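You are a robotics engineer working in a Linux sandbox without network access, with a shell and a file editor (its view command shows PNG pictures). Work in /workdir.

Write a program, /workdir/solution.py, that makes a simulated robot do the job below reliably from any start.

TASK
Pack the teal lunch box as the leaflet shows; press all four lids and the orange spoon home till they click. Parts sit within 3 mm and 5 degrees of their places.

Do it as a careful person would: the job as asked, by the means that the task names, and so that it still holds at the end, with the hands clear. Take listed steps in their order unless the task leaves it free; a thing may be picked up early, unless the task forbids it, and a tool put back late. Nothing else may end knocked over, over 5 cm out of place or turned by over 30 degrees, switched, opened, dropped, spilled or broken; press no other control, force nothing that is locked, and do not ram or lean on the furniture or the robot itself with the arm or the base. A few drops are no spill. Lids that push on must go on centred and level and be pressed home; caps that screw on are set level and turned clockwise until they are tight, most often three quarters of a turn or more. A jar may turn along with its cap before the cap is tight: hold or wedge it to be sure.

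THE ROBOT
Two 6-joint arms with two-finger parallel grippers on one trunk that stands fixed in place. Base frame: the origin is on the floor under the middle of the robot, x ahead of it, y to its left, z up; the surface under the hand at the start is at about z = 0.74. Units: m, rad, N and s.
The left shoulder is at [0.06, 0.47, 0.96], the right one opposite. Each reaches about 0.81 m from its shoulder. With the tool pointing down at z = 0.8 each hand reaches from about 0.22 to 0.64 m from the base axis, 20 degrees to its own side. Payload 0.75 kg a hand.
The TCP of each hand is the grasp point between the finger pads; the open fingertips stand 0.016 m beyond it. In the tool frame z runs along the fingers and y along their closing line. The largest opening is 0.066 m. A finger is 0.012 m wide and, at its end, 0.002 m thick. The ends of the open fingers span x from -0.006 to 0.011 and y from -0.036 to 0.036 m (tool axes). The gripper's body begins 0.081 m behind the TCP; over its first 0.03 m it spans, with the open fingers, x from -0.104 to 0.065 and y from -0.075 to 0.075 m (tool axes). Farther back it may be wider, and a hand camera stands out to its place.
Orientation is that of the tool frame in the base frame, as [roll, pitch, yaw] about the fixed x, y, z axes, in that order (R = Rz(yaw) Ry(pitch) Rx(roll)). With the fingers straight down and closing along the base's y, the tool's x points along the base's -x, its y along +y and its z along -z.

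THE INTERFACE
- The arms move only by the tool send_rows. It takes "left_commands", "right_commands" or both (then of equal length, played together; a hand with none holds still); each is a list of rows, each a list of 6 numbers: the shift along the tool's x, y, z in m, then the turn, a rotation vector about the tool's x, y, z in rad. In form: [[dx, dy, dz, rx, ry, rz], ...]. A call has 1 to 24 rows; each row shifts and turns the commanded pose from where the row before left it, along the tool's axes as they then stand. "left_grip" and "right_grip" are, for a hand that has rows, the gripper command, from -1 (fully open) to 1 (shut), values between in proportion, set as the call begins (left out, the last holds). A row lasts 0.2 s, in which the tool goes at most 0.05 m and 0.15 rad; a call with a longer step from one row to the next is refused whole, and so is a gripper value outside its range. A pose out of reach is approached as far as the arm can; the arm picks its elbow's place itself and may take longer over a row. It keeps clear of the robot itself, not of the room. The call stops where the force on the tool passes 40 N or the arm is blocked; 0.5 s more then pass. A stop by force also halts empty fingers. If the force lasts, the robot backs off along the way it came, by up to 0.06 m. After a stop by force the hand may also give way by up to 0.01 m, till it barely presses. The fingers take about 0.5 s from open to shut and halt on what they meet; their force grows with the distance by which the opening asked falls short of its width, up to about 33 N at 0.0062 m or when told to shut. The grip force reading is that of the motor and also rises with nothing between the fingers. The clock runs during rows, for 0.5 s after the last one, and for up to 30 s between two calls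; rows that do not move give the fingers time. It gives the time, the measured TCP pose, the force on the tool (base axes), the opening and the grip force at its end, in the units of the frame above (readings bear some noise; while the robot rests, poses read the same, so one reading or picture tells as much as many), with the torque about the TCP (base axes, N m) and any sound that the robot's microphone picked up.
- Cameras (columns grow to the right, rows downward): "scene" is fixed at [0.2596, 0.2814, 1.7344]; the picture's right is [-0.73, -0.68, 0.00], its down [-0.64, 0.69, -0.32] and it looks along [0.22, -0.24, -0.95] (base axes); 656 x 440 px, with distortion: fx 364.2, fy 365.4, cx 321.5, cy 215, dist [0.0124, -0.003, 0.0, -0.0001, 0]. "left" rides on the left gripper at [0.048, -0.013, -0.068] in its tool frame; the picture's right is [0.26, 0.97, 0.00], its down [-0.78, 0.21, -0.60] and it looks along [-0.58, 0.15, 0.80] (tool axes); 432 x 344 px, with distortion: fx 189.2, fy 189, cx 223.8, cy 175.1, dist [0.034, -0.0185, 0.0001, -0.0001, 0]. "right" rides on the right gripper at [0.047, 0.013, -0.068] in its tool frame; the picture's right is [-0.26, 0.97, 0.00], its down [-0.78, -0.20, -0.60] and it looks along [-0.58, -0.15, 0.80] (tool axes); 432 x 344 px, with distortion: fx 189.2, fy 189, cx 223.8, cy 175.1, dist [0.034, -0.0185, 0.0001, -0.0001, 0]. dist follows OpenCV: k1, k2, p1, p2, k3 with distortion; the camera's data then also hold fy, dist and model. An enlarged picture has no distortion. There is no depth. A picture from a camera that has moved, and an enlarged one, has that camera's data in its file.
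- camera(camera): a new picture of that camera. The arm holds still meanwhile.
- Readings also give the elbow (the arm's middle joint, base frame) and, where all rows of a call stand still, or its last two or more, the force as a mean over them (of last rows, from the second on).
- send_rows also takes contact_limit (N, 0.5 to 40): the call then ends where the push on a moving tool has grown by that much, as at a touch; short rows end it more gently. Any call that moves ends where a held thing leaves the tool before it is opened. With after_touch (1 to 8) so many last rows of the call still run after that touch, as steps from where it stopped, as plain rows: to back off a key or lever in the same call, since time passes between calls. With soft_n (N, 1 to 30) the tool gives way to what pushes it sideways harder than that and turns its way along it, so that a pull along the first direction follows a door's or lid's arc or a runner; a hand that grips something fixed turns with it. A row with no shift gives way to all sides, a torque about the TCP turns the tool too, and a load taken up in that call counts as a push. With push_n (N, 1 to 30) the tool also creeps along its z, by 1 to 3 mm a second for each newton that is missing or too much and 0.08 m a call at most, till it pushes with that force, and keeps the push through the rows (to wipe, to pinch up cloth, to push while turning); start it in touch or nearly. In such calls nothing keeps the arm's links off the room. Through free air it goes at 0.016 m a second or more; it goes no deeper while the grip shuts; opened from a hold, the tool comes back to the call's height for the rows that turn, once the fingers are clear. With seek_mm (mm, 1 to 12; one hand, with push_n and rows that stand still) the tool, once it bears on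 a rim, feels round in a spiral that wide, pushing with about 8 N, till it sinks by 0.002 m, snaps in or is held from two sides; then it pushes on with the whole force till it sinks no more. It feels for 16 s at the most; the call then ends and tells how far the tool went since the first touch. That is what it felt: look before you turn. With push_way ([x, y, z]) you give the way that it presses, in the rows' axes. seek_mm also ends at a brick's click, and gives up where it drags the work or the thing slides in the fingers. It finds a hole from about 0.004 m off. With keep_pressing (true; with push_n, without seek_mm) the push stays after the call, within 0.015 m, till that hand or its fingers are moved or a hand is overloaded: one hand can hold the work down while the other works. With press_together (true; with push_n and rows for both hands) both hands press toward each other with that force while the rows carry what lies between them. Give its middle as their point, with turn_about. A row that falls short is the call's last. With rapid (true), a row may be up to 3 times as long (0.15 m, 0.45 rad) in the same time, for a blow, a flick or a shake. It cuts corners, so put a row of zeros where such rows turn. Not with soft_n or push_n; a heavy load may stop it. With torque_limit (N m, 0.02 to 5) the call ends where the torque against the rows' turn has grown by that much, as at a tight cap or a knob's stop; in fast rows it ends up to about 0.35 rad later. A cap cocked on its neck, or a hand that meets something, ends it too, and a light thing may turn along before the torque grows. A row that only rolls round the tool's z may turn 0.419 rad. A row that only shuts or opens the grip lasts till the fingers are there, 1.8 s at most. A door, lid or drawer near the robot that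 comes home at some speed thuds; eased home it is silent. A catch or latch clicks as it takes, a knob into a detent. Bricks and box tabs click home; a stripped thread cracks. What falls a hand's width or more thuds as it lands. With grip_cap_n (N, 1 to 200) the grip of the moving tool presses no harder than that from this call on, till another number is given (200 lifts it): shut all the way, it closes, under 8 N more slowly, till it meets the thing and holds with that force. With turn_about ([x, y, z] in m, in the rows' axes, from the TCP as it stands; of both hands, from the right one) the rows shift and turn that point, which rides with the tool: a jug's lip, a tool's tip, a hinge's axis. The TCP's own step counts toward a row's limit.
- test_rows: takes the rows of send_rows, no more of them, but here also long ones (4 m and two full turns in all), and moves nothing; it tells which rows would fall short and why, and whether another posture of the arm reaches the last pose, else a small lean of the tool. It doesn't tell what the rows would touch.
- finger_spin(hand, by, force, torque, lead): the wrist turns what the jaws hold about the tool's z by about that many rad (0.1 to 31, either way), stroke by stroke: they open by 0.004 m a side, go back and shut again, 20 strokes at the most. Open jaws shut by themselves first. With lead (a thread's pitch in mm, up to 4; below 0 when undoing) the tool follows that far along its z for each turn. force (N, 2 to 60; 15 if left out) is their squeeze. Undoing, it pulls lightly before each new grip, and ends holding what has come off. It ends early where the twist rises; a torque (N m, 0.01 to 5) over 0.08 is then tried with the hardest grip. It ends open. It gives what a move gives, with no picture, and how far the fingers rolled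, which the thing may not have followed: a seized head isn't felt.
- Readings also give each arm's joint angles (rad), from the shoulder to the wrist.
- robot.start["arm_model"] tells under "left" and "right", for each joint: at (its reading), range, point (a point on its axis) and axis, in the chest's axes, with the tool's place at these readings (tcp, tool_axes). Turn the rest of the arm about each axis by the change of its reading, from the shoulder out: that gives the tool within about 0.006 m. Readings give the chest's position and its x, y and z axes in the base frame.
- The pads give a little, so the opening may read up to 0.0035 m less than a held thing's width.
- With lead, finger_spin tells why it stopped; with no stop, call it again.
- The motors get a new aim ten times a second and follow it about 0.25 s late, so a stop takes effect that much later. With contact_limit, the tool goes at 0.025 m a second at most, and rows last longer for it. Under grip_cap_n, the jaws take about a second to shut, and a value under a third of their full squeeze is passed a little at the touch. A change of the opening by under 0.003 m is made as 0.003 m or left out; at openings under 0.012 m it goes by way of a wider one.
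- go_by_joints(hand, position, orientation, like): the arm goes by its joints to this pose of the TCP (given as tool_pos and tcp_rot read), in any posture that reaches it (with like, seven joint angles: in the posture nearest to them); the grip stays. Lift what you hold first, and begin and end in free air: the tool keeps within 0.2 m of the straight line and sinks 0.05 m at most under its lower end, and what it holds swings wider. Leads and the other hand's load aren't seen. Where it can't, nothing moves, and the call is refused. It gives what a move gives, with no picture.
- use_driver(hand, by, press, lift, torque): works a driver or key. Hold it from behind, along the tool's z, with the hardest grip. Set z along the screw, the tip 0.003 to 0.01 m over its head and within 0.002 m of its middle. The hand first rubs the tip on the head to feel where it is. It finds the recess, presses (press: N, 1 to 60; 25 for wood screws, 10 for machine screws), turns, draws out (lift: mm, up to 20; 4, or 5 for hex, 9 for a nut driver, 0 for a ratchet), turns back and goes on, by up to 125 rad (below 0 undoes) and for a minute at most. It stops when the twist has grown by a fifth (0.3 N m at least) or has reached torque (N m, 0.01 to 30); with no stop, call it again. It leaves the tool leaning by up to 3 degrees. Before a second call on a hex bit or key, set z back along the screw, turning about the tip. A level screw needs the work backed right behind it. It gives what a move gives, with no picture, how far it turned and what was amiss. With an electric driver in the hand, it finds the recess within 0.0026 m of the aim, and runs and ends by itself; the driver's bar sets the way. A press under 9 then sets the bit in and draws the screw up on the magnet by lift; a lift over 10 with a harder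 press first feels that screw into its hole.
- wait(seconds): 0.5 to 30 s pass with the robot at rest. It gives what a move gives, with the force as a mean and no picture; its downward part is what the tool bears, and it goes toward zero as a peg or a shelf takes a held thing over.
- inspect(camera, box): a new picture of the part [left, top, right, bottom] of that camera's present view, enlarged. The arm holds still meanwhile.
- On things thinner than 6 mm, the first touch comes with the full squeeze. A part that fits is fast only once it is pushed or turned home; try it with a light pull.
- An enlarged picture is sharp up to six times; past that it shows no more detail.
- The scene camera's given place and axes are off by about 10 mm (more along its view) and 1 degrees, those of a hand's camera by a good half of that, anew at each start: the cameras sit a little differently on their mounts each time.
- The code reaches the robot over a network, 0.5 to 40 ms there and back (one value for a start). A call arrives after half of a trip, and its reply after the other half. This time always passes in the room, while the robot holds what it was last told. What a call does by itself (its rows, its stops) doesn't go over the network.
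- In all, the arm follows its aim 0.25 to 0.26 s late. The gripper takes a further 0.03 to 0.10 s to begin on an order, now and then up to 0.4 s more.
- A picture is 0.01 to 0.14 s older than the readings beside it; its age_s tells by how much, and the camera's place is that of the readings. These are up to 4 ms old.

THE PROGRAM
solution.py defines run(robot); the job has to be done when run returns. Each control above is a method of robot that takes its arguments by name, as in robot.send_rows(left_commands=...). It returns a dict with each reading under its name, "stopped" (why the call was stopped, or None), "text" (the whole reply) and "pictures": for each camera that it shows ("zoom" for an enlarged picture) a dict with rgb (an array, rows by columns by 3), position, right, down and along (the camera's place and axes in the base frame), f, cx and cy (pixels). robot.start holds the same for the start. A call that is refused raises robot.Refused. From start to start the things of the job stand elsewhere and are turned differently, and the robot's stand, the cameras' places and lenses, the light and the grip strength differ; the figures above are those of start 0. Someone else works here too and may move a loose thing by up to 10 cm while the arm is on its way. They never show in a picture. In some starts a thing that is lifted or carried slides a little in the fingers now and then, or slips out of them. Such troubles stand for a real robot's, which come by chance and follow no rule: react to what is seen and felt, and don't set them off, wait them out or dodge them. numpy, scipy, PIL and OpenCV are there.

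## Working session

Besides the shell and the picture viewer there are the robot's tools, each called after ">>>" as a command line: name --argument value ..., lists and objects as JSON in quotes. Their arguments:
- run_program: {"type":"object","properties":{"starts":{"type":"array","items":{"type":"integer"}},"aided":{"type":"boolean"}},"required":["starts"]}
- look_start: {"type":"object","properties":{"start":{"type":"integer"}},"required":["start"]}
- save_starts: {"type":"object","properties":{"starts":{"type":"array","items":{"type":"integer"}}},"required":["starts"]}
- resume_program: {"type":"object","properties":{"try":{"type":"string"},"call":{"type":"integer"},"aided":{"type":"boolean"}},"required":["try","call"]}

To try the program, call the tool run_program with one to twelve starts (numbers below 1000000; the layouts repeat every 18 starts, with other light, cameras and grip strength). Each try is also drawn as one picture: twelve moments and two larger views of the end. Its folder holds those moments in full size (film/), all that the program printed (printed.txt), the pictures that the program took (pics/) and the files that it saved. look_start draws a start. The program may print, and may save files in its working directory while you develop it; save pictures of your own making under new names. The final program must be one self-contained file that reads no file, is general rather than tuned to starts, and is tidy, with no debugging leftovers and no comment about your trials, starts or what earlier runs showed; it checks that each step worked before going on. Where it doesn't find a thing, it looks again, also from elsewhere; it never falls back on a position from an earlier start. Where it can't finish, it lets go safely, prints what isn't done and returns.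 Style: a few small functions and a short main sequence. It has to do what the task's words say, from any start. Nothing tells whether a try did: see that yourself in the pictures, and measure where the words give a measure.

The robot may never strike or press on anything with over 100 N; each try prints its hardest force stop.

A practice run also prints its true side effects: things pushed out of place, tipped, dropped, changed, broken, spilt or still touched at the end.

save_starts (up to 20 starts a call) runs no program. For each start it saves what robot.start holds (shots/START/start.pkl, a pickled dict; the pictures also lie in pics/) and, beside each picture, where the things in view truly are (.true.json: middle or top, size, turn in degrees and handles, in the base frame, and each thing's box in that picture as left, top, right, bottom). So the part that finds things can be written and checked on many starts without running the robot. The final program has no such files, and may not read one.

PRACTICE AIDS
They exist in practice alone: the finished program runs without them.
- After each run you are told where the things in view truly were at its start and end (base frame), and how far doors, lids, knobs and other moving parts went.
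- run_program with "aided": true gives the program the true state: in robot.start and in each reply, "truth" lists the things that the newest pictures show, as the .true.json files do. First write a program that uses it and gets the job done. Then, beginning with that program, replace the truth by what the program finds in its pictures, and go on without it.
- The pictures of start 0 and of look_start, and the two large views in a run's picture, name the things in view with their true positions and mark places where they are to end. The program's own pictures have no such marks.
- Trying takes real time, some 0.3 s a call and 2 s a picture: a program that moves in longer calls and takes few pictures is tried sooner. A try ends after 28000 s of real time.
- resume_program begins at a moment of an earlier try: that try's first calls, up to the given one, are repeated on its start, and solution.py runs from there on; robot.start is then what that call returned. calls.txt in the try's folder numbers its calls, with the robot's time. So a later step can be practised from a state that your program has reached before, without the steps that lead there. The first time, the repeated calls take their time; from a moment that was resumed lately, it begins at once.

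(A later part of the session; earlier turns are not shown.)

```bash
cd /workdir; cat src/30_vision.py
```

```text
# ---------------------------------------------------------------- fitting shapes to pictures

HUES = {  # each colour's range, as a stretch in the plane of warmth and greenness
    "green": (0.2 + 0.55j, 0.95 + 0.68j), "red": (0.85 - 0.28j, 2.1 - 0.4j), "yellow": (1.35 + 0.45j, 2.6 + 0.95j),
    "orange": (1.35 + 0.14j, 2.6 + 0.3j), "wood": (0.6 + 0.08j, 1.1 + 0.15j), "foil": (0.02j, 0.3 + 0.05j),
}
FOIL_GRAIN = 2 * MM  # how ragged the edge of crumpled foil looks
DETAILS = "any", "lit"  # the colours of faint edges, which are looked for only once the rest fits
CHANCE = np.random.default_rng(0)

Outline = namedtuple("Outline", "body piece points normals grain")


def likeness(rgb, colour):
    """A measure that is higher by one or more on a thing of this colour than beside it."""
    red, green, blue = np.moveaxis(np.log(rgb + 8), -1, 0)
    if colour in ("bright", "lit"):
        return 8 * green
    if colour == "dark":
        return -3 * np.maximum(red, np.maximum(green, blue))
    if colour == "teal":
        return 4.5 * np.minimum(green - red, 0.6)
    if colour == "blue":
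        return 5 * np.minimum(blue - green, 0.4)
    if colour == "cream":
        return 2.5 * red + 5 * np.minimum(red - blue, 0.45)
    start, end = HUES[colour]
    hue = red - blue + 1j * (green - (red + blue) / 2) - start
    return -2 * np.log(np.abs(hue - (hue / (end - start)).real.clip(0, 1) * (end - start)) + 0.15)


class Picture:
    """An undistorted picture and the frame of the camera that took it."""

    def __init__(self, data, camera):
        self.rgb = cv2.GaussianBlur(data["rgb"].astype(np.float32), (0, 0), 0.7)
        self.f, self.centre, self.camera = data["f"], np.array([data["cx"], data["cy"]]), camera
        self.size = np.array(self.rgb.shape[1::-1])
        self.maps = {}

    def project(self, points):
        local = apply(inv(self.camera.pose), points)
        depth = np.maximum(local[..., 2], 5 * MM)
        return local[..., :2] / depth[..., None] * self.f + self.centre, depth

    def contains(self, pixels):
        return ((pixels > 3) & (pixels < self.size - 4)).all(-1)

    def likeness(self, colour, x, y):
        if colour not in self.maps:
            self.maps[colour] = likeness(self.rgb, colour).astype(np.float32).ravel()
        column, row = (np.clip(value + 0.5, 0, size - 1).astype(np.int32) for value, size in zip((x, y), self.size))
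        return self.maps[colour].take(row * self.size[0] + column)


def outline(picture, body, piece, spacing):
    """Points along a piece's outline, in the body's frame, with their outward normals in the picture."""
    place = body.pose
    points = piece.cut(apply(inv(picture.camera.pose) @ place, piece.points)[:, 2] - 25 * MM)
    if len(points) < 3:
        return Outline(body, piece, points[:0], points[:0, :2], 1)
    pixels, depth = picture.project(apply(place, points))
    first = piece.corners(pixels)
    second = np.roll(first, -1)
    steps = pixels[second] - pixels[first]
    lengths = norm(steps, axis=1).clip(1e-9, 3000)
    lengths *= np.sqrt(50 / lengths).clip(0.5, 1)  # a long edge tells little more than a short one
    ends = np.cumsum(lengths)
    along = np.arange(spacing / 2, ends[-1], spacing)
    side = np.searchsorted(ends, along)
    a, b, share = first[side], second[side], 1 - (ends[side] - along) / lengths[side]
    share = (share * depth[a] / (share * depth[a] + (1 - share) * depth[b]))[:, None]
    normals = steps[side][:, ::-1] * (1, -1) / norm(steps[side], axis=1)[:, None]
    grain = max(1, FOIL_GRAIN * picture.f / depth.mean()) if piece.colour == "foil" else 1
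    samples = (1 - share) * points[a] + share * points[b]
    keep = samples[:, 2] > piece.floor
    if piece.colour in ("bright", "lit"):  # a top is brighter than its wall where that is in sight, and elsewhere may be lit
        rays, ways = samples - apply(inv(place), picture.camera.pose[:3, 3]), points[b] - points[a]
        keep = (np.cross(ways, rays)[:, 2] < -0.1 * norm(ways, axis=1) * norm(rays, axis=1)) == (piece.colour == "bright")
    return Outline(body, piece, samples[keep], normals[keep], grain)


def trace(picture, bodies, scene, fine=False, spacing=5, crop=True):
    """The outlines of bodies, as far as the scene leaves them in sight."""
    lines = [outline(picture, body, piece, spacing) for body in bodies for piece in body.pieces
             if piece.colour and (fine or piece.colour not in DETAILS)]
    world = np.vstack([np.zeros((0, 3))] + [apply(line.body.pose, line.points) for line in lines])
    seen = picture.contains(picture.project(world)[0]) | (not crop)
    owners = np.array([id(line.body) for line in lines for _ in line.points])
    for body in scene:
        back = inv(body.pose)
        eye, local = apply(back, picture.camera.pose[:3, 3]), apply(back, world)
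        for piece in body.pieces:
            if piece.planes is not None:
                seen[seen] = ~piece.hides(eye, local[seen], owners[seen] != id(body))
    keeps = np.split(seen, np.cumsum([len(line.points) for line in lines]))
    return [line._replace(points=line.points[keep], normals=line.normals[keep]) for line, keep in zip(lines, keeps) if keep.any()]


def contrast(picture, lines, shifts, margin, count):
    """For each shift of the lines, the share of about count of their points that lie within margin of a fitting edge."""
    back = inv(picture.camera.pose)
    every = max(1, sum(len(line.points) for line in lines) // count)
    total, used, first = np.zeros(len(shifts)), 0, 0
    for line in lines:
        points, normals = line.points[first::every], line.normals[first::every].astype(np.float32)
        first = (first - len(line.points)) % every
        local = apply(back @ line.body.pose, points).astype(np.float32)
        x, y, z = (a[:, None] + b for a, b in zip((shifts @ back[:3, :3].T).astype(np.float32).T, local.T))
        scale = np.float32(picture.f) / np.maximum(z, 0.02)
        x, y = x * scale + np.float32(picture.centre[0]), y * scale + np.float32(picture.centre[1])
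        dx, dy = normals.T * np.float32(margin * line.grain)
        inside, outside = (picture.likeness(line.piece.colour, x + k * dx, y + k * dy) for k in (-1, 1))
        total, used = total + np.clip(inside - outside, -0.3, 1).sum(1), used + len(points)
    return total / max(used, 1)


def best_shifts(sights, shifts, margin, usual=np.inf):
    """The shifts that lay lines best on pictures, with their scores, best first. A sight is a picture, lines and a sign."""
    def score(width, count):
        sizes = [np.sqrt(sum(len(line.points) for line in lines)) for _, lines, _ in sights]
        return sum(size * contrast(picture, lines, sign * shifts, width, count + 2 * len(lines))
                   for size, (picture, lines, sign) in zip(sizes, sights)) / max(sum(sizes), 1) - 0.03 * (norm(shifts, axis=1) / usual) ** 2
    shifts = shifts[np.argsort(-score(margin, 12))[:60 + len(shifts) // 30]]
    scores = (score(margin, 130) + 0.3 * score(margin / 2, 130)) / 1.3
    order = np.argsort(-scores)
    return shifts[order], scores[order]


def find_edges(picture, line, reach):
    """For each point of a line, how many pixels outside it the three likeliest edges lie, and how clear they are (0 to 1)."""
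    pixels, normals = picture.project(apply(line.body.pose, line.points))[0], line.normals * line.grain
    steps = np.arange(-reach - 3.5, reach + 3.6, 0.5)
    ray = pixels[:, None] + steps[:, None] * normals[:, None]
    profile = sum(cv2.remap(picture.rgb, (ray + aside * normals[:, None, ::-1] * (1, -1)).astype(np.float32), None,
                            cv2.INTER_LINEAR, borderMode=cv2.BORDER_REPLICATE) for aside in (-1.5, 0, 1.5)) / 3
    slope = norm(profile[:, 8:-4] - profile[:, 4:-8], axis=2) / (profile[:, 6:-6].max(2) + 40)
    fall = np.ones_like(slope)
    if line.piece.colour != "any":
        like = likeness(profile, line.piece.colour)
        fall = np.clip(like[:, 2:-10] - like[:, 10:-2], 0, 1)
        if line.piece.colour == "foil":
            slope = np.maximum(like[:, 4:-8] - like[:, 8:-4], 0) / 6
    low, top, high, fall = slope[:, :-2], slope[:, 1:-1], slope[:, 2:], fall[:, 1:-1]
    clarity = np.minimum(top / 0.1, 1) * np.clip(2 * fall - 0.3, 0, 1)
    clarity *= (top >= low) & (top > high) & (clarity > 0.3)
    shifts = steps[7:-7] + 0.25 * np.clip((high - low) / np.maximum(2 * top - low - high, 1e-6), -1, 1)
    best = np.argsort(-clarity * np.sqrt(top) * np.exp(-0.5 * (steps[7:-7] / reach) ** 2))[:, :3]
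    return np.take_along_axis(shifts, best, 1), np.take_along_axis(clarity, best, 1)


def sensitivity(picture, line):
    """By how many pixels a line's points move outward as they shift and turn about the origin."""
    world, normals = apply(line.body.pose, line.points), line.normals / line.grain
    pixels, depth = picture.project(world)
    slope = np.c_[normals * picture.f, -((pixels - picture.centre) * normals).sum(1)] / depth[:, None]
    slope = slope @ picture.camera.pose[:3, :3].T
    return np.c_[slope, np.cross(world, slope)]


def lever(frame):
    """The shift and turn about the origin that a small step of a frame amounts to."""
    axes = frame.parent.pose[:3, :3] if frame.parent else np.eye(3)
    return np.block([[axes, np.cross(frame.pose[:3, 3], axes, axis=0)], [np.zeros((3, 3)), axes]])


@dataclass
class Match:
    """How an outline agrees with pictures: the hits among the count of its main points, and the same with its details."""
    hits: int = 0
    count: int = 0
    all_hits: int = 0
    all_count: int = 0

    def __add__(self, other):
        return Match(*np.add(astuple(self), astuple(other)))

    @property
    def share(self):
        return max(self.hits / (self.count + 4), 0.9 * self.all_hits / (self.all_count + 4))

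    @property
    def merit(self):
        return 1.5 * self.all_hits - 0.5 * self.all_count


def total(matches, bodies):
    return sum((matches[body] for body in bodies if body in matches), Match())


class Guess:
    """Frames that may be moved, each with how far off its present pose may be. Steps count in these spreads."""

    def __init__(self, spreads):
        self.frames, self.spreads = list(spreads), np.array(list(spreads.values()))
        self.poses = self.present()

    def offsets(self):
        steps = [offset(first, frame.local) for first, frame in zip(self.poses, self.frames)]
        return (steps / np.maximum(self.spreads, 1e-9) * (self.spreads > 0)).ravel()

    def slopes(self, sights):
        """By how many pixels the points of lines in pictures move outward with each step."""
        levers = [lever(frame) * spreads for frame, spreads in zip(self.frames, self.spreads)]
        return np.vstack([sensitivity(picture, line) @ np.hstack([
            ((frame in line.body.chain()) - (frame in picture.camera.chain())) * matrix
            for frame, matrix in zip(self.frames, levers)]) for picture, line in sights])

    def move(self, steps):
        for frame, step in zip(self.frames, steps.reshape(-1, 6) * self.spreads):
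            frame.local = moved(frame.local, step)

    def present(self):
        return [frame.local for frame in self.frames]

    def restore(self, poses):
        for frame, local in zip(self.frames, poses):
            frame.local = local

    def undo(self):
        self.restore(self.poses)


def surprise(offsets):
    """How many points on edges it takes to make such offsets believable. Large ones do happen, as when a thing slips."""
    return 8 * np.log1p(offsets ** 2 / 4).sum(-1)


def settle(slopes, edges, clarity, offsets, trials, scales):
    """Draws each trial step toward the edges that are near it. Gives the best one, and its stiffness."""
    for scale in scales:
        misses = edges - (trials @ slopes.T)[..., None]
        weights = clarity / (1 + (misses / scale) ** 2) ** 2 / max(1, scale) ** 2
        weights *= weights == weights.max(-1, keepdims=True)
        springs = 1.5 / (1 + (offsets + trials) ** 2 / 4)
        stiffness = (slopes.T * weights.sum(-1)[:, None]) @ slopes + springs[:, None] * np.eye(len(offsets))
        pull = (weights * misses).sum(-1) @ slopes - springs * (offsets + trials)
        trials = trials + np.linalg.solve(stiffness, pull[..., None])[..., 0]
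    gains = (clarity / (1 + (edges - (trials @ slopes.T)[..., None]) ** 2)).max(-1).sum(-1)
    best = (gains - surprise(offsets + trials)).argmax()
    return trials[best], stiffness[best]


def search(slopes, edges, clarity, offsets, scales, leaps):
    """The step that lays most points on edges. In a leap, points that lie on none are tried on those around them."""
    step, stiffness = settle(slopes, edges, clarity, offsets, np.zeros((1, len(offsets))), scales)
    for _ in range(leaps):
        misses = edges - (slopes @ step)[:, None]
        ways = np.linalg.solve(stiffness, slopes.T).T
        play = (ways * slopes).sum(1, keepdims=True) + 0.001
        odds = np.cumsum(clarity * np.sqrt(play.clip(max=4)) * ((np.abs(misses) < 1.3) * clarity == 0).all(1, keepdims=True))
        rows, which = np.unravel_index(np.searchsorted(odds, odds[-1] * CHANCE.random(24)), edges.shape)
        ways = ways[rows] / play[rows] * misses[rows, which, None]
        step, stiffness = settle(slopes, edges, clarity, offsets, step + np.vstack([0 * step, ways]), (3, 2, 1.4, 1))
    return step


def fit(pictures, bodies, scene, guess, rounds=((6, 0), (4, 0), (2, 0), (2, 0))):
    """Moves the frames of a guess till the bodies fit the pictures, and tells how well each body then matches.

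    Each round has a reach in pixels and a number of leaps.
    """
    matches = {body: Match() for body in bodies}
    for reach, leaps in rounds:
        sights = [(picture, line) for picture in pictures for line in trace(picture, bodies, scene, fine=reach <= 10)]
        if not sights:
            return matches
        edges, clarity = map(np.vstack, zip(*(find_edges(*sight, reach) for sight in sights)))
        slopes, offsets = guess.slopes(sights), guess.offsets()
        step, used = -offsets, slopes.any(0)
        step[used] = search(slopes[:, used], edges, clarity, offsets[used], min(reach, 8) * np.array([0.6, 0.4, 0.3]), leaps)
        guess.move(step)
    hits = ((np.abs(edges - (slopes @ step)[:, None]) < 1.3) & (clarity > 0)).any(1)
    for (_, line), good in zip(sights, np.split(hits, np.cumsum([len(line.points) for _, line in sights]))):
        main = line.piece.colour not in DETAILS
        matches[line.body] += Match(main * good.sum(), main * len(good), good.sum(), len(good))
    return matches
```

```bash
cd /workdir; cat src/40_arm.py src/50_bench.py
```

```text
# ---------------------------------------------------------------- arms and hands

FAST, GENTLE, SLOW = 0.2, 0.06, 0.025  # m/s
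TIP = np.array([3.8, 0, 16]) * MM  # the point between the fingertips
WIDE_OPEN = 65.9 * MM
ARM_JOINTS = np.array([1, 1, 1, 0, 0, 0])
WRIST_BAND = 0.009  # the wrist moves in jerks of about this size


class Arm:
    """Kinematics of one arm, and moves that allow for the sag and the friction of its joints. Poses are as read."""

    STIFFNESS = np.array([43, 230, 180, 12, 60, 10])
    LEAD = np.array([[-5, -23, -7, -8, -12, -5], [5, 6, 15, 5, -2, 7]]) * 1e-3  # of a falling and a rising joint's aim

    def __init__(self, robot, side):
        self.robot, self.side, self.sign = robot, side, 1 if side == "right" else -1
        model = robot.start["arm_model"][side]
        shoulder, elbow, wrist = np.array(model["point"])[[1, 3, 5]]
        self.shoulder = shoulder + robot.start["chest position"]
        self.upper, self.fore, self.length = norm(elbow - shoulder), norm(wrist - elbow), norm(model["tcp"] - wrist)
        self.bend = np.arctan2(norm((elbow - shoulder)[:2]), (elbow - shoulder)[2]) - model["at"][1]
        self.limits = np.delete(model["range"], 2, axis=0).T
        self.lead, self.clicks = self.LEAD, 0
        self.note(robot.start)
        self.command = self.read

    def note(self, reply):
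        """Takes the joint angles from both kinds of reading."""
        joints = np.delete(reply[self.side + "_joint angles"], 2)
        tool = pose(reply[self.side + "_tool_pos"], Rotation.from_euler("xyz", reply[self.side + "_tcp_rot"]).as_matrix())
        weights = np.repeat([3, 0.6], 3)
        slopes = self.jacobian(joints) * weights[:, None]
        self.q = joints + np.linalg.solve(slopes.T @ slopes + np.eye(6), slopes.T @ (weights * offset(self.forward(joints), tool)))
        self.read, self.width = self.forward(self.q), reply[self.side + "_grip_width"]

    def forward(self, q):
        base = about_z(self.sign * q[0])
        upper, fore = base @ about_y(q[1] + self.bend), base @ about_y(q[1] + q[2])
        tool = fore @ about_z(self.sign * q[3]) @ about_y(q[4]) @ about_z(self.sign * q[5])
        return pose(self.shoulder + self.upper * upper[:, 2] + self.fore * fore[:, 2] + self.length * tool[:, 2], tool)

    def jacobian(self, q, spot=(0, 0, 0)):
        """How a spot on the tool shifts and turns with each joint."""
        here, *near = (self.forward(q + step) @ pose(spot) for step in 1e-5 * np.eye(7, 6, -1))
        return np.array([offset(here, there) for there in near]).T / 1e-5

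    def solve(self, tool):
        """Joint angles for a tool pose, with the arm stretched toward it if it is too far."""
        to_wrist = tool[:3, 3] - self.length * tool[:3, 2] - self.shoulder
        heading, distance = np.arctan2(to_wrist[1], to_wrist[0]), norm(to_wrist)
        slope = np.arctan2(norm(to_wrist[:2]), to_wrist[2])
        upper, fore = (np.arccos(min((a * a + distance ** 2 - b * b) / (2 * a * distance), 1))
                       for a, b in ((self.upper, self.fore), (self.fore, self.upper)))
        m = (about_z(heading) @ about_y(slope + fore)).T @ tool[:3, :3]
        return np.array([self.sign * heading, slope - upper - self.bend, upper + fore + self.bend,
                         self.sign * np.arctan2(m[1, 2], m[0, 2]), np.arccos(min(m[2, 2], 1)),
                         self.sign * np.arctan2(m[2, 1], -m[2, 0])])

    def slack(self, q):
        """How far the joints stay from their ends, from a stretched arm and from a straight wrist."""
        return min((q - self.limits[0]).min(), (self.limits[1] - q).min(), (q[2] - self.bend - 0.12) / 2, q[4] - 0.15)

    def nearest(self, tool):
        """Joint angles for a tool pose that is drawn toward the shoulder as far as it is out of reach."""
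        inward = (self.shoulder - tool[:3, 3]) * (1, 1, 0)
        for share in np.arange(0, 0.3, 0.002):
            q = self.solve(pose(share * inward) @ tool)
            if q[1] < self.limits[1, 1] - 0.015 and q[2] > self.bend + 0.14:
                break
        return q

    def way(self, start, goal, speed):
        """Joint angles, row by row, for a straight way on which the tool turns about the vertical as its wrist allows."""
        shift, change = goal[:3, 3] - start[:3, 3], goal[:3, :3] @ start[:3, :3].T
        short = yaw_of(change)
        tilt, ways = Rotation.from_matrix(about_z(-short) @ change).as_rotvec(), []
        for spin in (short, short - np.copysign(2 * np.pi, short))[:1 + (abs(short) > 0.05)]:
            count = int(max(norm(shift), 0.3 * (abs(spin) + norm(tilt))) / (0.2 * speed)) + 1
            steps = np.r_[0.5, np.ones(count - 1), 0.5] if speed > SLOW else np.ones(count)
            ways.append([self.nearest(pose(start[:3, 3] + s * shift, about_z(s * spin) @ turn(s * tilt) @ start[:3, :3]))
                         for s in np.cumsum(steps) / count])
        return min(ways, key=lambda way: np.abs(np.diff([self.solve(start)] + way, axis=0)).sum())

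    def send(self, aims, **options):
        """Commands these joint angles, row by row."""
        rows = []
        for aim in aims:
            step = offset(self.command, self.forward(np.clip(aim, self.limits[0] + 0.004, self.limits[1] - 0.004)))
            parts = int(max(norm(step[:3]) / 0.049, norm(step[3:]) / 0.148)) + 1
            for _ in range(parts):
                rows.append((step.reshape(2, 3) @ self.command[:3, :3] / parts).ravel().tolist())
                self.command = moved(self.command, step / parts)
        for first in range(0, len(rows), 24):
            reply = self.robot.send_rows(**{self.side + "_commands": rows[first:first + 24]}, **options)
            self.note(reply)
            self.clicks += any(sound in str(reply.get("heard")) for sound in ("snap", "click"))
            if reply["stopped"]:
                self.command = self.read
                raise Trouble(f"the {self.side} arm was stopped: {reply['stopped']}")

    def aims(self, way):
        """For each step of a way, aims that lead the joints by what they need to turn in that sense; and the last senses.

        Where the shoulder or the elbow turns back in a slow move, its friction is first taken up gently.
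        """
        steps, aim, last, sense = [], self.solve(self.command), self.q, np.zeros(6)
        for q in way:
            step = (q - last) * (np.abs(q - last) > 0.001)
            sense = np.where(step != 0, np.sign(step), sense)
            lead = np.where(sense > 0, self.lead[1], self.lead[0])
            slack = np.where(sense != 0, last + lead - aim, 0)
            gently = np.abs(slack[1:3]).max() > 0.014 and np.abs(step[:3]).max() < 0.025
            steps.append([aim + share * slack for share in (0.4, 0.75, 1) if gently] + [np.where(sense != 0, q + lead, aim)])
            aim, last = steps[-1][-1], last + step
        return steps, sense

    def steady(self, way, spot, wrist, band):
        """The way of a spot on the tool, with a wrist that keeps its angles while they are within band of the right ones."""
        slopes, steadied = self.jacobian(way[-1], spot)[:3, :3], []
        for q in way:
            wrist = np.clip(wrist, q[3:] - band, q[3:] + band)
            arm, place = q[:3], apply(self.forward(q), spot)
            for _ in range(3):
                arm = arm + np.linalg.solve(slopes, place - apply(self.forward(np.r_[arm, wrist]), spot))
                arm[2] = max(arm[2], self.bend + 0.1)
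            steadied.append(np.r_[arm, wrist])
        return np.array(steadied)

    def swoop(self, top, goal, spot, wrist):
        """Comes down from top to goal with the wrist at these angles, and learns the other joints' leads from how it ends."""
        descent = [self.nearest(top)] + self.way(top, goal, SLOW)
        for _ in range(3):
            wrong = np.abs(wrist - self.q[3:]) > WRIST_BAND
            if wrong.any() or norm((apply(self.read, spot) - apply(top, spot))[:2]) > 4 * MM:
                way = self.way(self.read, top, GENTLE)
                way.append(self.steady(descent[:1], spot, np.where(wrong, wrist, self.q[3:]), np.inf)[0])
                self.follow(np.vstack([self.steady(way[:-1], spot, self.q[3:], 0.06), way[-1]]), learn=np.r_[0, 0, 0, wrong])
        ascent, descent = (self.steady(way, spot, self.q[3:], np.inf) for way in (self.way(self.read, top, GENTLE), descent))
        way = np.vstack([ascent, descent[[0, 0, 0]], descent])
        if abs(descent[-1, 0] - self.q[0]) < 0.0006:
            way[:, 0] = self.q[0]
        else:
            way[len(ascent):, 0] = descent[-1, 0]
            way[len(ascent):len(ascent) + 3, 0] -= (0.014, 0.014, 0.007)
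        self.follow(way, learn=ARM_JOINTS)

    def follow(self, way, learn=0):
        """Goes along a way. The joints to learn adapt their leads to how they end."""
        steps, sense = self.aims(way)
        self.send(sum(steps, []) + steps[-1][-1:])
        change = 0.7 * learn * np.clip(way[-1] - self.q, -0.012, 0.012) * np.array([sense < 0, sense > 0])
        self.lead = np.clip(self.lead + change, self.LEAD - 0.018, self.LEAD + 0.018)

    def relax(self):
        """Takes all strain off the tool where it stands."""
        self.send(np.linspace(self.solve(self.command), self.q + self.LEAD.mean(0), 4)[1:])

    def press(self, force, spot):
        """Presses down with a spot on the tool, harder and harder, till something clicks or gives way."""
        lag = -self.jacobian(self.q, spot)[2] / self.STIFFNESS
        start, clicks, height = self.q + self.LEAD.mean(0), self.clicks, apply(self.read, spot)[2]
        try:
            for newtons in np.arange(4, force + 1, 4):
                self.send([start + (newtons - 2) * lag, start + newtons * lag])
                if self.clicks > clicks or apply(self.read, spot)[2] < height - 18 * MM:
                    break
        except Trouble:
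            pass  # the robot's own limit on force has ended the push
        self.relax()


class Eye:
    """A camera on a tool, whose pose in the map is in some doubt, from 0 to 1."""

    def mount(self, robot, side, tool):
        self.robot, self.side, self.lens, self.load = robot, side, robot.start["pictures"][side], None
        axes = Rotation.from_matrix(np.transpose([self.lens[key] for key in ("right", "down", "along")])).as_matrix()
        place = pose(self.lens["position"], axes)
        self.tool = tool or Frame(place)
        self.camera = Frame(inv(self.tool.pose) @ place, self.tool)

    def picture(self, points=None):
        """A picture of the whole view, or of the part of it that shows these points."""
        whole = Picture(self.lens, self.camera)
        size, middle = whole.size, whole.size / 2
        if points is not None:
            pixels = np.clip(whole.project(points)[0], 0, size)
            size = size * np.clip(((np.ptp(pixels, axis=0) + 10 + 24 * self.doubt) / size).max(), 0.25, 1)
            middle = np.clip((pixels.min(0) + pixels.max(0)) / 2, size / 2, whole.size - size / 2)
        box = np.round(np.r_[middle - size / 2, middle + size / 2]).astype(int).tolist()
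        return Picture(self.robot.inspect(camera=self.side, box=box)["pictures"]["zoom"], self.camera)


class Overhead(Eye):
    """The fixed camera above the table."""

    def __init__(self, robot):
        self.mount(robot, "scene", None)
        self.doubt, self.fingers = 1, []

    def spread(self):
        return spread(4, 4, 12, 0.25, 0.25, 0.8) * (0.2 + self.doubt)

    def trust(self, doubt):
        self.doubt = doubt


class Hand(Arm, Eye):
    """An arm with its gripper and camera. Poses are those of the map: the bias is what the readings lack."""

    OPENINGS = (0, 4, 15.8, 33.1, 50, 65.9), (1, 0.9, 0.5, 0, -0.5, -1)

    def __init__(self, robot, side):
        self.memories, self.tool = [(np.eye(4), np.zeros(6), 1.0)], Frame(np.eye(4))  # readings with their bias and its doubt
        self.fingers, self.palm = [Body("finger", finger_shape(way)) for way in (1, -1)], Body("palm", palm_shape())
        self.parts = self.fingers + [self.palm]
        self.edges = [np.vstack([piece.edges(spacing) for piece in part.pieces])
                      for part, spacing in zip(self.parts, (4 * MM, 4 * MM, 12 * MM))]
        for part in self.parts:
            part.parent = self.tool
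        self.forearm, self.mount_known = Body("forearm", forearm_shape()), False
        super().__init__(robot, side)
        self.mount(robot, side, self.tool)

    def note(self, reply):
        super().note(reply)
        self.bias, self.doubt = self.recall(self.read)
        self.tool.local = moved(self.read, self.bias)
        for finger, way in zip(self.fingers, (1, -1)):
            finger.local = pose((0, way * self.width / 2, 0))
        axes = about_z(self.sign * self.q[0]) @ about_y(self.q[1] + self.q[2] + np.pi)
        self.forearm.local = pose(apply(self.tool.pose, (0, 0, -self.length)), axes)

    def recall(self, tool):
        """The bias that was seen nearest to a tool pose, and the doubt in it."""
        readings, biases, doubts = map(np.array, zip(*self.memories))
        doubts += 4 * norm((readings - tool)[:, :3, 3], axis=1) + 0.5 * norm((readings - tool)[:, :3, :3], axis=(1, 2))
        return biases[doubts.argmin()], min(doubts.min(), 1)

    def spread(self):
        """How far off the tool's pose may be."""
        return spread(8, 8, 8, 1.8, 1.8, 1.8) * (0.12 + self.doubt)

    def trust(self, doubt):
        """Takes the tool's fitted pose as true, with some doubt left. What was seen before counts for less."""
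        self.bias, self.doubt = offset(self.read, self.tool.local), doubt
        self.memories = [(read, bias, max(old, 0.4, doubt) + 0.002) for read, bias, old in self.memories] + [(self.read, self.bias, doubt)]

    def reading(self, tool):
        return moved(tool, -self.recall(moved(tool, -self.bias))[0])

    def hull(self, width=None):
        """Points all over the gripper and its load, in the tool's axes."""
        half = (0, (self.width if width is None else width) / 2, 0)
        parts = [self.edges[0] + half, self.edges[1] - half, self.edges[2]]
        if self.load and width is None:
            parts += [apply(self.load.local, piece.edges(4 * MM)) for piece in self.load.pieces if piece.planes is not None]
        return np.vstack(parts)

    def strain(self, tools):
        """What it costs to take each of these tool poses: little, unless the arm is stretched or the wrist straight or wound up."""
        to_wrist = tools[..., :3, 3] - self.length * tools[..., :3, 2] - self.bias[:3] - self.shoulder
        distance, span = norm(to_wrist[..., :2], axis=-1), norm(to_wrist, axis=-1)
        roll, lean = ((to_wrist[..., :2] * tools[..., :2, axis]).sum(-1) / distance for axis in (0, 2))
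        roll /= norm(tools[..., :2, 0], axis=-1)
        fore = np.arccos(np.minimum((self.fore ** 2 + span ** 2 - self.upper ** 2) / (2 * self.fore * span), 1))
        bend = np.arctan2(-lean, -tools[..., 2, 2]) + np.pi - np.arctan2(distance, to_wrist[..., 2]) - fore
< truncated lines 271-275 >
...ead] + [self.reading(goal) for goal in goals]
        return [self.way(start, goal, speed) for start, goal in zip(stops, stops[1:])]

    def go(self, *goals, speed=GENTLE):
        self.follow(sum(self.route(goals, speed), []))

    def approach(self, top, goal, onward, spot, play):
        """Comes down on goal the same slow way again and again, till a spot on the tool ends within play of its place.

        The wrist is already set for the onward pose, so that it need not move on the way there.
        """
        for _ in range(4):
            self.swoop(self.reading(top), self.reading(goal), spot, self.nearest(self.reading(onward))[3:])
            if self.miss(goal, spot) < play:
                break
        if self.miss(goal, spot) > 7 * MM:
            raise BadHold(f"the {self.side} hand does not get to where it should")

    def miss(self, goal, spot):
        """How far a spot on the tool lies from where it would with the tool at goal. Height counts for less."""
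        return norm((apply(self.tool.pose, spot) - apply(goal, spot)) * (1, 1, 0.3))

    def lower(self, spot, *goals):
        """Brings a spot on the tool down through the goals in short stages. Tells whether nothing held it up."""
        stages = [stage for way in self.route(goals, SLOW) for stage in np.array_split(way, (len(way) + 1) // 2)]
        still = np.abs(stages[-1][-1] - self.q)[3:].max() < 3.5 * WRIST_BAND
        way = self.steady(np.vstack(stages), spot, self.q[3:], np.inf if still else 1.5 * WRIST_BAND)
        way[:, 0] = np.where(np.maximum.accumulate(np.abs(way[:, 0] - self.q[0])) < 0.002, self.q[0], way[:, 0])
        steps, slopes, trim = self.aims(way)[0], self.jacobian(way[-1], spot)[:3, :3], np.zeros(3)
        for stage in stages:
            self.send([aim + np.r_[np.linalg.solve(slopes, trim), 0, 0, 0] for _ in stage for aim in steps.pop(0)])
            miss = apply(self.forward(stage[-1]), spot) - apply(self.read, spot)
            if miss[2] < -5 * MM:
                return False
            trim = np.clip(trim + 0.6 * miss, -3 * MM, 3 * MM)
        return True

    def wriggle(self, spot, goal, sway):
        """Takes a spot on the tool a short way down, while the arm's turn and the wrist's bend sway it to and fro."""
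        way = self.steady(np.linspace(self.q, self.nearest(self.reading(goal)), 21)[1:], spot, self.q[3:], np.inf)
        swing = np.linalg.solve(self.jacobian(self.q, spot)[:2, [0, 4]], sway[:2])
        way[:, [0, 4]] += np.outer(np.sin(np.arange(1, 21) * np.pi / 4), swing)
        self.follow(way)

    def shift(self, goal, spot):
        """Takes a spot on the tool a short way, with a still wrist."""
        self.follow(self.steady(self.route([goal], SLOW)[0], spot, self.q[3:], np.inf))

    def holds(self, width):
        return max(width - 5 * MM, 0.9 * MM) < self.width < width + 4 * MM

    def grip(self, width, squeeze=200):
        order = float(np.interp(width / MM, *self.OPENINGS))
        self.send([self.solve(self.command)] * (3 if squeeze > 8 else 9), grip_cap_n=squeeze, **{self.side + "_grip": order})

    def view(self, spot, distance, elevation, aside=0):
        """The tool pose from which the camera sees spot clear of the fingers, drawn toward the shoulder if need be."""
        x, y, _ = spot - self.shoulder
        eye = spot - distance * about_z(np.arctan2(y, x) + aside * DEG) @ about_y(elevation * DEG)[:, 0]
        for _ in range(30):
            x, y, z = spot - eye
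            rotation = about_z(np.arctan2(y, x)) @ about_y(np.pi / 2 + np.arctan2(-z, np.hypot(x, y)) + 17 * DEG)
            tool = pose(eye - rotation @ self.camera.local[:3, 3], rotation)
            if self.slack(self.solve(self.reading(tool))) > 0.15:
                break
            eye = eye + 0.04 * (self.shoulder + (0.2, 0, 0.15) - eye)
        return tool

    def find_mount(self):
        """Finds from the empty fingers how the camera sits on the gripper."""
        picture = self.picture()
        guess, lines = Guess({self.camera: spread(5, 5, 5, 0.4, 0.4, 0.4)}), trace(picture, self.fingers, self.parts, spacing=2)
        shifts, _ = best_shifts([(picture, lines, 1)], grid([15 * MM] * 3, 1.2 * MM), 3)
        self.camera.local = pose(-shifts[0] @ self.tool.pose[:3, :3]) @ self.camera.local
        self.mount_known = min(match.share for match in fit([picture], self.fingers, self.parts, guess).values()) > 0.55
        if not self.mount_known:
            guess.undo()


# ---------------------------------------------------------------- the map

PACKED, STANDING = spread(1, 1, 0, 0, 0, 0.5), spread(2.5, 2.5, 0, 0, 0, 1)
ASTRAY, ROUGH = spread(4, 4, 0, 0, 0, 3), spread(8, 8, 0, 0, 0, 5)
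FIXED = np.zeros(6)
HELD, RELEASED = spread(1.5, 0.7, 1.5, 1, 2, 1), spread(2, 2, 2, 2, 2, 3)


class Relief:
    """How high the bodies, each widened by margin, stand around a spot."""

    CELL, SIZE = 0.5 * MM, 1500

    def __init__(self, bodies, middle, margin):
        self.corner, self.heights = middle[:2] - self.CELL * self.SIZE / 2, np.full((self.SIZE, self.SIZE), TABLE, np.float32)
        slices = []
        for points in (apply(body.pose, piece.points) for body in bodies for piece in body.pieces if piece.planes is not None):
            slices += [points[points[:, 2] > level - 0.6 * MM] for level in np.unique(points[:, 2].round(3))]
        for points in sorted(slices, key=lambda points: points[:, 2].min()):
            hull = cv2.convexHull(self.cells(points))
            cv2.fillConvexPoly(self.heights, hull, float(points[:, 2].min()))
            cv2.polylines(self.heights, [hull], True, float(points[:, 2].min()), max(1, round(2 * margin / self.CELL)))

    def cells(self, points):
        return np.round((points[..., :2] - self.corner) / self.CELL).astype(np.int32)

    def at(self, points):
        cells = self.cells(points).clip(0, self.SIZE - 1)
        return self.heights[cells[..., 1], cells[..., 0]]

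    def depth(self, poses, points):
        """For each pose, how far it would have to rise for all its points to be free."""
        world = apply_each(poses, points)
        return (self.at(world) - world[..., 2]).max(-1)


class Bench:
    """The two hands, and the map of the things that they have found."""

    def __init__(self, robot):
        self.hands = self.left, self.right = Hand(robot, "left"), Hand(robot, "right")
        self.overhead = Overhead(robot)
        self.kit, self.trays = [], []
        self.box, self.lid = self.add("teal lunch box", box_shape(), ends=2), self.add("lunch box lid", box_lid_shape(), ends=2)
        self.box.local = flat(0.45, 0.03, TABLE)  # where the search for it begins

    def add(self, *details, **more):
        self.kit.append(Body(*details, **more))
        return self.kit[-1]

    def other(self, hand):
        return self.left if hand is self.right else self.right

    def things(self):
        return [thing for thing in self.kit if all(frame.found for frame in thing.chain())]

    def family(self, thing):
        """A thing and all that it carries."""
        return [other for other in self.kit if thing in other.chain()]

    def standing(self, but=None):
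        """The things that no hand holds, without one of them and what it carries."""
        return [thing for thing in self.things() if not {but, self.left.tool, self.right.tool} & set(thing.chain())]

    def scene(self):
        return self.things() + [part for hand in self.hands for part in hand.parts + [hand.forearm]]

    def align(self, eye, pictures, marks):
        """Shifts a tool's pose to where its picture of the marks, and the others' pictures of its load, roughly fit."""
        own = pictures[eye]
        sights = [(own, trace(own, marks, self.scene()), -1)]
        sights += [(other, trace(other, [eye.load], self.scene()), 1) for other in pictures.values() if eye.load and other is not own]
        depths = [own.project(apply(line.body.pose, line.points))[1] for _, lines, _ in sights for line in lines]
        if depths:
            depth, (shift, tilt) = np.median(np.concatenate(depths)), 2.4 * eye.spread()[[0, 3]]
            across, step = np.hypot(shift, tilt * depth), 3 * depth / own.f
            shifts = grid((across, across, shift), (step, step, 0.02 * depth)) @ eye.camera.pose[:3, :3].T
            eye.tool.local = pose(best_shifts(sights, shifts, 3, across / 2.4)[0][0]) @ eye.tool.local

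    def nudged(self, thing, picture, place):
        """A place for a standing thing, shifted by up to a finger's width to where the thing roughly fits a picture."""
        before, thing.local = thing.local, place
        lines = trace(picture, self.family(thing), self.scene())
        if lines:
            step = max(1.5 * picture.project(thing.pose[:3, 3])[1] / picture.f, 0.8 * MM)
            shift = best_shifts([(picture, lines, 1)], grid((12 * MM, 12 * MM, 0), step), 2.5, 7 * MM)[0][0]
            place = place @ inv(thing.pose) @ pose(shift) @ thing.pose
        thing.local = before
        return place

    def adjust(self, pictures, focus=None, loose=(), fixed=()):
        """Fits the map and the cameras to pictures, given by eye. The loose things come with the doubt in their poses."""
        things, eyes = self.things(), sorted((eye for eye in pictures if eye not in fixed), key=lambda eye: eye.load is not None)
        marks = [thing for thing in self.standing() if not focus or focus.chain()[-1] in thing.chain()]
        loose = {**{eye.load: HELD for eye in eyes if eye.load}, **({focus: ASTRAY} if focus else {}), **dict(loose)}
        guess = Guess({**{thing: PACKED if thing.parent else STANDING for thing in things}, **loose,
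                       **{thing: FIXED for thing in things if thing in fixed}, **{eye.tool: eye.spread() for eye in eyes}})
        bodies, results = things + [finger for eye in eyes if eye.load for finger in eye.fingers], []
        for twist in (0, 1.3, -1.3):
            guess.undo()
            for eye in eyes:
                eye.tool.local = moved(eye.tool.local, twist * eye.spread() * np.r_[0, 0, 0, eye.tool.pose[:3, 2]])
                self.align(eye, pictures, marks)
                if focus and focus not in fixed and eye is eyes[0] and twist >= 0:
                    focus.local = self.nudged(focus, pictures[eye], focus.local)
            matches = fit(pictures.values(), bodies, self.scene(), guess, ((24, 3), (10, 2), (5, 1), (2, 0)))
            whole = total(matches, {*marks, *loose})
            results.append((total(matches, things).merit - 1.5 * surprise(guess.offsets()), whole, matches, guess.present()))
            if whole.share > 0.8:
                break
        _, whole, matches, poses = max(results, key=lambda result: result[0])
        if whole.all_hits < 12 or whole.share < 0.38:
            guess.undo()
            return {thing: Match() for thing in things}
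        guess.restore(poses)
        for thing, before in zip(things, guess.poses):
            match = total(matches, self.family(thing))
            if match.share < (0.25 if thing in loose else 0.6 + 3 / (match.count + 1)):
                thing.local = before
        for eye in eyes:
            eye.trust(np.clip(2.4 - 3.3 * whole.share, 0, 0.6))
        return matches

    def vacant(self, thing, spots):
        """Those of the spots where nothing else stands, nor a twin close by, at the height of what is there."""
        others = self.standing(but=thing)
        spots = np.c_[spots[:, :2], Relief(others, spots.mean(0), 5 * MM).at(spots)]
        for twin in [other for other in others if other.name == thing.name]:
            spots = spots[norm(spots - twin.pose[:3, 3], axis=1) > 25 * MM]
        return spots[spots[:, 2] < TABLE + 6 * MM]

    def candidates(self, thing, picture, middle, reach):
        """The few poses, upright and within reach of middle, in which a thing's outline lies best on a picture."""
        step = max(2.5 * MM, 2.2 * picture.project(middle)[1] / picture.f)
        spots = self.vacant(thing, middle[:2] + grid((reach, reach), step))
        spots, family = spots[picture.contains(picture.project(spots)[0])], self.family(thing)
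        trials, chosen, before = [], [], thing.local
        for yaw in np.arange(0, thing.period / thing.ends, 1.5 * step / thing.radius) if len(spots) else ():
            thing.local = flat(*middle, yaw)
            lines = trace(picture, [body for body in family if body is thing or body.radius > 0.1], family, spacing=3, crop=False)
            shifts, scores = best_shifts([(picture, lines, 1)], spots - middle, 2.5)
            trials += [(score, flat(*(middle + shift), yaw)) for shift, score in zip(shifts[:60], scores)]
        thing.local = before
        for score, place in sorted(trials, key=lambda trial: -trial[0])[:400]:
            if score > 0.2 and len(chosen) < 4 and all(norm((place - other)[:3, 3]) > 12 * MM for other in chosen):
                chosen.append(place)
        return [place @ at(yaw=180 * end) for place in chosen for end in range(thing.ends)]

    def choose(self, thing, pictures, places, doubt=ROUGH, least=0.55, lead=0):
        """Puts a thing into the map at that one of the places where it fits pictures best; the first has a lead.

        Gives the number of that place, from 1, or 0 if the thing has less than the least share of hits there.
        """
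        results, family, before = [], self.family(thing), (thing.local, thing.found)
        thing.found = True
        for number, thing.local in enumerate(places, 1):
            guess = Guess({thing: doubt, **{eye.tool: eye.spread() for eye in pictures}})
            match = total(fit(pictures.values(), family, self.scene(), guess), family)
            results.append((match.merit + lead * (number == 1), match.share, number, guess.present()))
            guess.undo()
        _, share, number, poses = max(results, key=lambda result: result[0], default=(0, 0, 0, ()))
        if share < least:
            thing.local, thing.found = before
            return 0
        guess.restore(poses)
        return number

    def has_slid(self, hand, pictures):
        """Tells whether a load has slid or swung between the fingers, and if so follows it in the map."""
        thing, before, axes, trials = hand.load, hand.load.local, hand.tool.pose[:3, :3], []
        shifts = grid((21 * MM, 0, 21 * MM), 1.5 * MM) @ axes.T
        for swing in range(-24, 25, 6):
            thing.local = about(TIP, about_y(swing * DEG)) @ before
            sights = [(picture, trace(picture, [thing], self.scene()), 1) for picture in pictures.values()]
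            best, scores = best_shifts(sights, shifts, 2.5, 20 * MM)
            trials.append((scores[0] - abs(swing) / 400, pose(best[0] @ axes) @ thing.local))
        thing.local, trials = before, sorted(trials, key=lambda trial: -trial[0])
        return self.choose(thing, pictures, [before] + [place for _, place in trials[:3]], HELD, 0.4, lead=22) > 1
```

```bash
cd /workdir; cat src/60_plan.py
```

```text
# ---------------------------------------------------------------- choosing grips, and a stand for the box

UNFIT = 40  # a plan that costs this much can't be carried out


class Grips:
    """Ways to hold a thing: tool poses in its frame, by spot and lean and then by roll. Each spot is x, y, z, yaw and a cost.

    A thing ends square to the pads, whatever the roll with which it was taken.
    """

    def __init__(self, width, spots, leans=(0, -10, 12, 24, 35), rolls=((0, 0),)):
        tools, costs = [], []
        for (x, y, z, yaw, cost), lean, (roll, extra) in product(spots, leans, rolls):
            rotation = about_z(yaw * DEG) @ about_x(roll * DEG) @ about_y(np.pi - lean * DEG)
            tools.append(pose(np.array([x, y, z + 4.8 * np.sin(abs(lean) * DEG)]) * MM - rotation @ TIP, rotation))
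            costs.append(cost + extra + (lean / 28) ** 2 + 0.5 * (lean < 0))
        self.tools, self.costs = np.reshape(tools, (-1, len(rolls), 4, 4)), np.reshape(costs, (-1, len(rolls)))
        self.held = self.tools[:, :1]
        self.width, self.wide, self.loose = width * MM, min(max(width + 11, 20) * MM, WIDE_OPEN), max(width + 3, 13) * MM


def around(tools, thing, place):
    """Those tool poses on a thing at this place, for each of its symmetries."""
    return place @ thing.symmetries @ tools[..., None, :, :]


@dataclass(eq=False)
class Job:
    """One part to pack. Its seat is a pose on its host; the gates are poses on the way in, from the seat."""
    thing: Body
    hand: Hand
    host: Body
    seat: np.ndarray
    grips: Grips
    gates: tuple
    play: float = 1.2 * MM  # how closely the first gate has to be met
    slack: float = 4.5 * MM  # how far beside its seat it may seem to be
    drop: float = 1 * MM  # from how high above its seat it may be let go
    cant: float = 0  # how far it is rolled when it is let go, so that the fingers clear a wall; it then rights itself
    sway: float = 0  # how far it is swayed on its way to the last gate but one, to find its slots
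    squeeze: float = 200
    stroke: float = 0  # how far it has to be pressed till it clicks
    push: float = 0  # how hard it is pressed while it is still held
    soft: bool = False  # whether nothing guides it to its seat
    covers: bool = False  # whether it hides its seat from the cameras
    origin: tuple = None  # what it was taken from, and its pose on that
    done: bool = False

    @property
    def place(self):
        """Where the thing is to be let go or, once it has been, to lie."""
        roll = self.cant * (self.thing.parent is not self.host)
        return self.host.pose @ self.seat @ pose((0, -roll * self.thing.middle[2], 0)) @ about(self.thing.middle, about_x(roll))

    def misfit(self):
        """How far the thing is from its place: sideways, upward and in its tilt."""
        thing, relative = self.thing, inv(self.place) @ self.thing.pose
        x, y, z = (self.host.pose[:3, :3].T @ self.place[:3, :3]) @ (apply(relative, thing.middle) - thing.middle)
        twist = abs(wrap(yaw_of(relative), thing.period)) * thing.radius * (thing.period > np.pi / 2)
        return np.hypot(np.hypot(x, y), 0.5 * twist), z, np.arccos(min(relative[2, 2], 1))

    def seated(self):
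        aside, height, tilt = self.misfit()
        return aside < self.slack and height < self.stroke + 3.5 * MM and tilt < 6 * DEG


def crowding(bodies, tools, hull, drop):
    """What it costs that the gripper comes close to bodies, and how far above these tool poses it has to stay."""
    middle = tools[..., :3, 3].reshape(-1, 3).mean(0)
    rise, near = (Relief(bodies, middle, margin).depth(tools, hull).clip(0) for margin in (0.7 * MM, 3.5 * MM))
    return 2 * (rise / drop) ** 2 + UNFIT * (rise > drop) + np.minimum((near - rise) / (8 * MM), 2), rise


def pick_costs(bench, job):
    tools, packed = around(job.grips.tools, job.thing, job.thing.pose), bench.box in job.thing.chain()
    hull = job.hand.hull(job.grips.loose if packed else job.grips.wide)
    cost, rise = crowding(bench.standing(but=job.thing), tools, hull, job.drop if packed and not job.soft else 1.5 * MM)
    return cost + job.hand.strain(tools) + job.grips.costs[..., None], rise


def place_costs(bench, job, tools, leeway=0):
    return crowding(bench.standing(but=job.thing), tools, job.hand.hull(job.grips.loose - leeway), job.drop + leeway)


def choose_grip(bench, job):
    """The grip that serves best both to take a thing and to put it in, and how it then holds the thing."""
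    grips, (taking, rises) = job.grips, pick_costs(bench, job)
    tools = around(grips.held, job.thing, job.place)
    totals = taking + (place_costs(bench, job, tools)[0] + job.hand.strain(tools)).min(2, keepdims=True)
    best = grip, roll, symmetry = np.unravel_index(totals.argmin(), totals.shape)
    if totals[best] >= UNFIT:
        raise Trouble("no grip reaches both the thing and its place")
    job.thing.local = job.thing.local @ job.thing.symmetries[symmetry]
    return raised(grips.tools[grip, roll], rises[best]), raised(grips.held[grip, 0], rises[best])


def choose_seat(bench, job):
    """Which way round a held thing goes in best, and how far above its seat the fingers have to let go."""
    tools = around(inv(job.thing.local), job.thing, job.place)
    cost, rise = place_costs(bench, job, tools, 3 * MM)
    cost = cost + np.minimum(job.hand.strain(tools), 3 * job.hand.strain(pose((-8 * MM, 0, 0)) @ tools))
    best = cost.argmin()
    if cost[best] >= UNFIT:
        raise BadHold("its place can't be reached as it is held")
    return job.thing.symmetries[best], rise[best]


def rehearse(bench, jobs):
    """Packs the box in thought. Gives for each job its tool poses in the box's frame, and their costs apart from the reach."""
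    before, options = [(job.thing.local, job.thing.parent) for job in jobs], []
    for job in jobs:
        tools = around(job.grips.held, job.thing, job.place)
        costs = pick_costs(bench, job)[0].min((1, 2), keepdims=True) + place_costs(bench, job, tools)[0]
        options.append((inv(bench.box.pose) @ tools[costs < UNFIT], costs[costs < UNFIT]))
        job.thing.local, job.thing.parent = job.seat, job.host
    for job, (local, parent) in zip(jobs, before):
        job.thing.local, job.thing.parent = local, parent
    return options


def free_stands(bench):
    """The poses to which the box can be slid in a straight way, its present one first."""
    box, relief = bench.box, Relief(bench.standing(but=bench.box), bench.box.pose[:3, 3], 7 * MM)
    steps = grid((0.22, 0.09, 90 * DEG), (0.012, 0.008, 6 * DEG))
    steps, rim = steps[steps[:, 0] < 0.03], Piece(block((-113, 113), (-78, 78), (2, 3))).edges(20 * MM)
    for share in (1, 0.8, 0.6, 0.4, 0.2):
        stands = np.tile(box.pose, (len(steps), 1, 1))
        stands[:, :2, 3] += share * steps[:, :2]
        stands[:, :3, :3] = Rotation.from_euler("z", share * steps[:, 2:]).as_matrix() @ box.pose[:3, :3]
        steps = steps[relief.depth(stands, rim * (0.93 + 0.07 * share, 0.93 + 0.07 * share, 1)) < 0]
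    return np.array([moved(box.pose, np.array([x, y, 0, 0, 0, yaw])) for x, y, yaw in [(0, 0, 0), *steps]])


def choose_stand(bench, jobs):
    """A better stand for the box, with the hand and the grip to slide it there; None if it stands well enough."""
    box, stands = bench.box, free_stands(bench)
    totals, urgent = np.zeros(len(stands)), list(takewhile(lambda job: job.hand is jobs[0].hand, jobs))
    for job, (tools, costs) in zip(jobs, rehearse(bench, jobs)):
        best = np.min([np.full(len(stands), UNFIT)] + [cost + job.hand.strain(stands @ tool) for tool, cost in zip(tools, costs)], 0)
        totals += best + 2 * UNFIT * (best == UNFIT) if job is jobs[0] else np.minimum(best, 20) * (1 if job in urgent else 0.35)
    grips, slides = HANDLE_GRIPS if bench.lid.parent is box else WALL_GRIPS, []
    tools, others = grips.tools[:, 0], [thing for thing in bench.standing() if thing is not box]
    costs = grips.costs[:, 0] + crowding(others, box.pose @ tools, bench.left.hull(grips.wide), 2 * MM)[0]
    for hand in bench.hands:
        ways = costs + hand.strain(box.pose @ tools) + hand.strain(stands[:, None] @ tools)
        effort = 2.5 + 0.5 * len(bench.family(box)) + ways.min(1) + np.abs([yaw_of(stand @ inv(box.pose)) for stand in stands])
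        best = (totals + effort + 9 * UNFIT * (effort >= UNFIT)).argmin()
        if effort[best] < UNFIT:
            slides.append((totals[best] + effort[best], (hand, tools[ways[best].argmin()], grips, stands[best])))
    return min([(totals[0], None)] + slides, key=lambda entry: entry[0])[1]


WALL_GRIPS = Grips(3, [(x, y, 48, yaw, 0) for x in (-75, -35, 35, 75) for y in (-77.5, 77.5) for yaw in (0, 180)]
                   + [(x, y, 48, yaw, 0) for x in (-112.5, 112.5) for y in (-40, 48) for yaw in (90, 270)])
HANDLE_GRIPS = Grips(16, [(0, 0, 64, yaw, 0) for yaw in (0, 180)])
```

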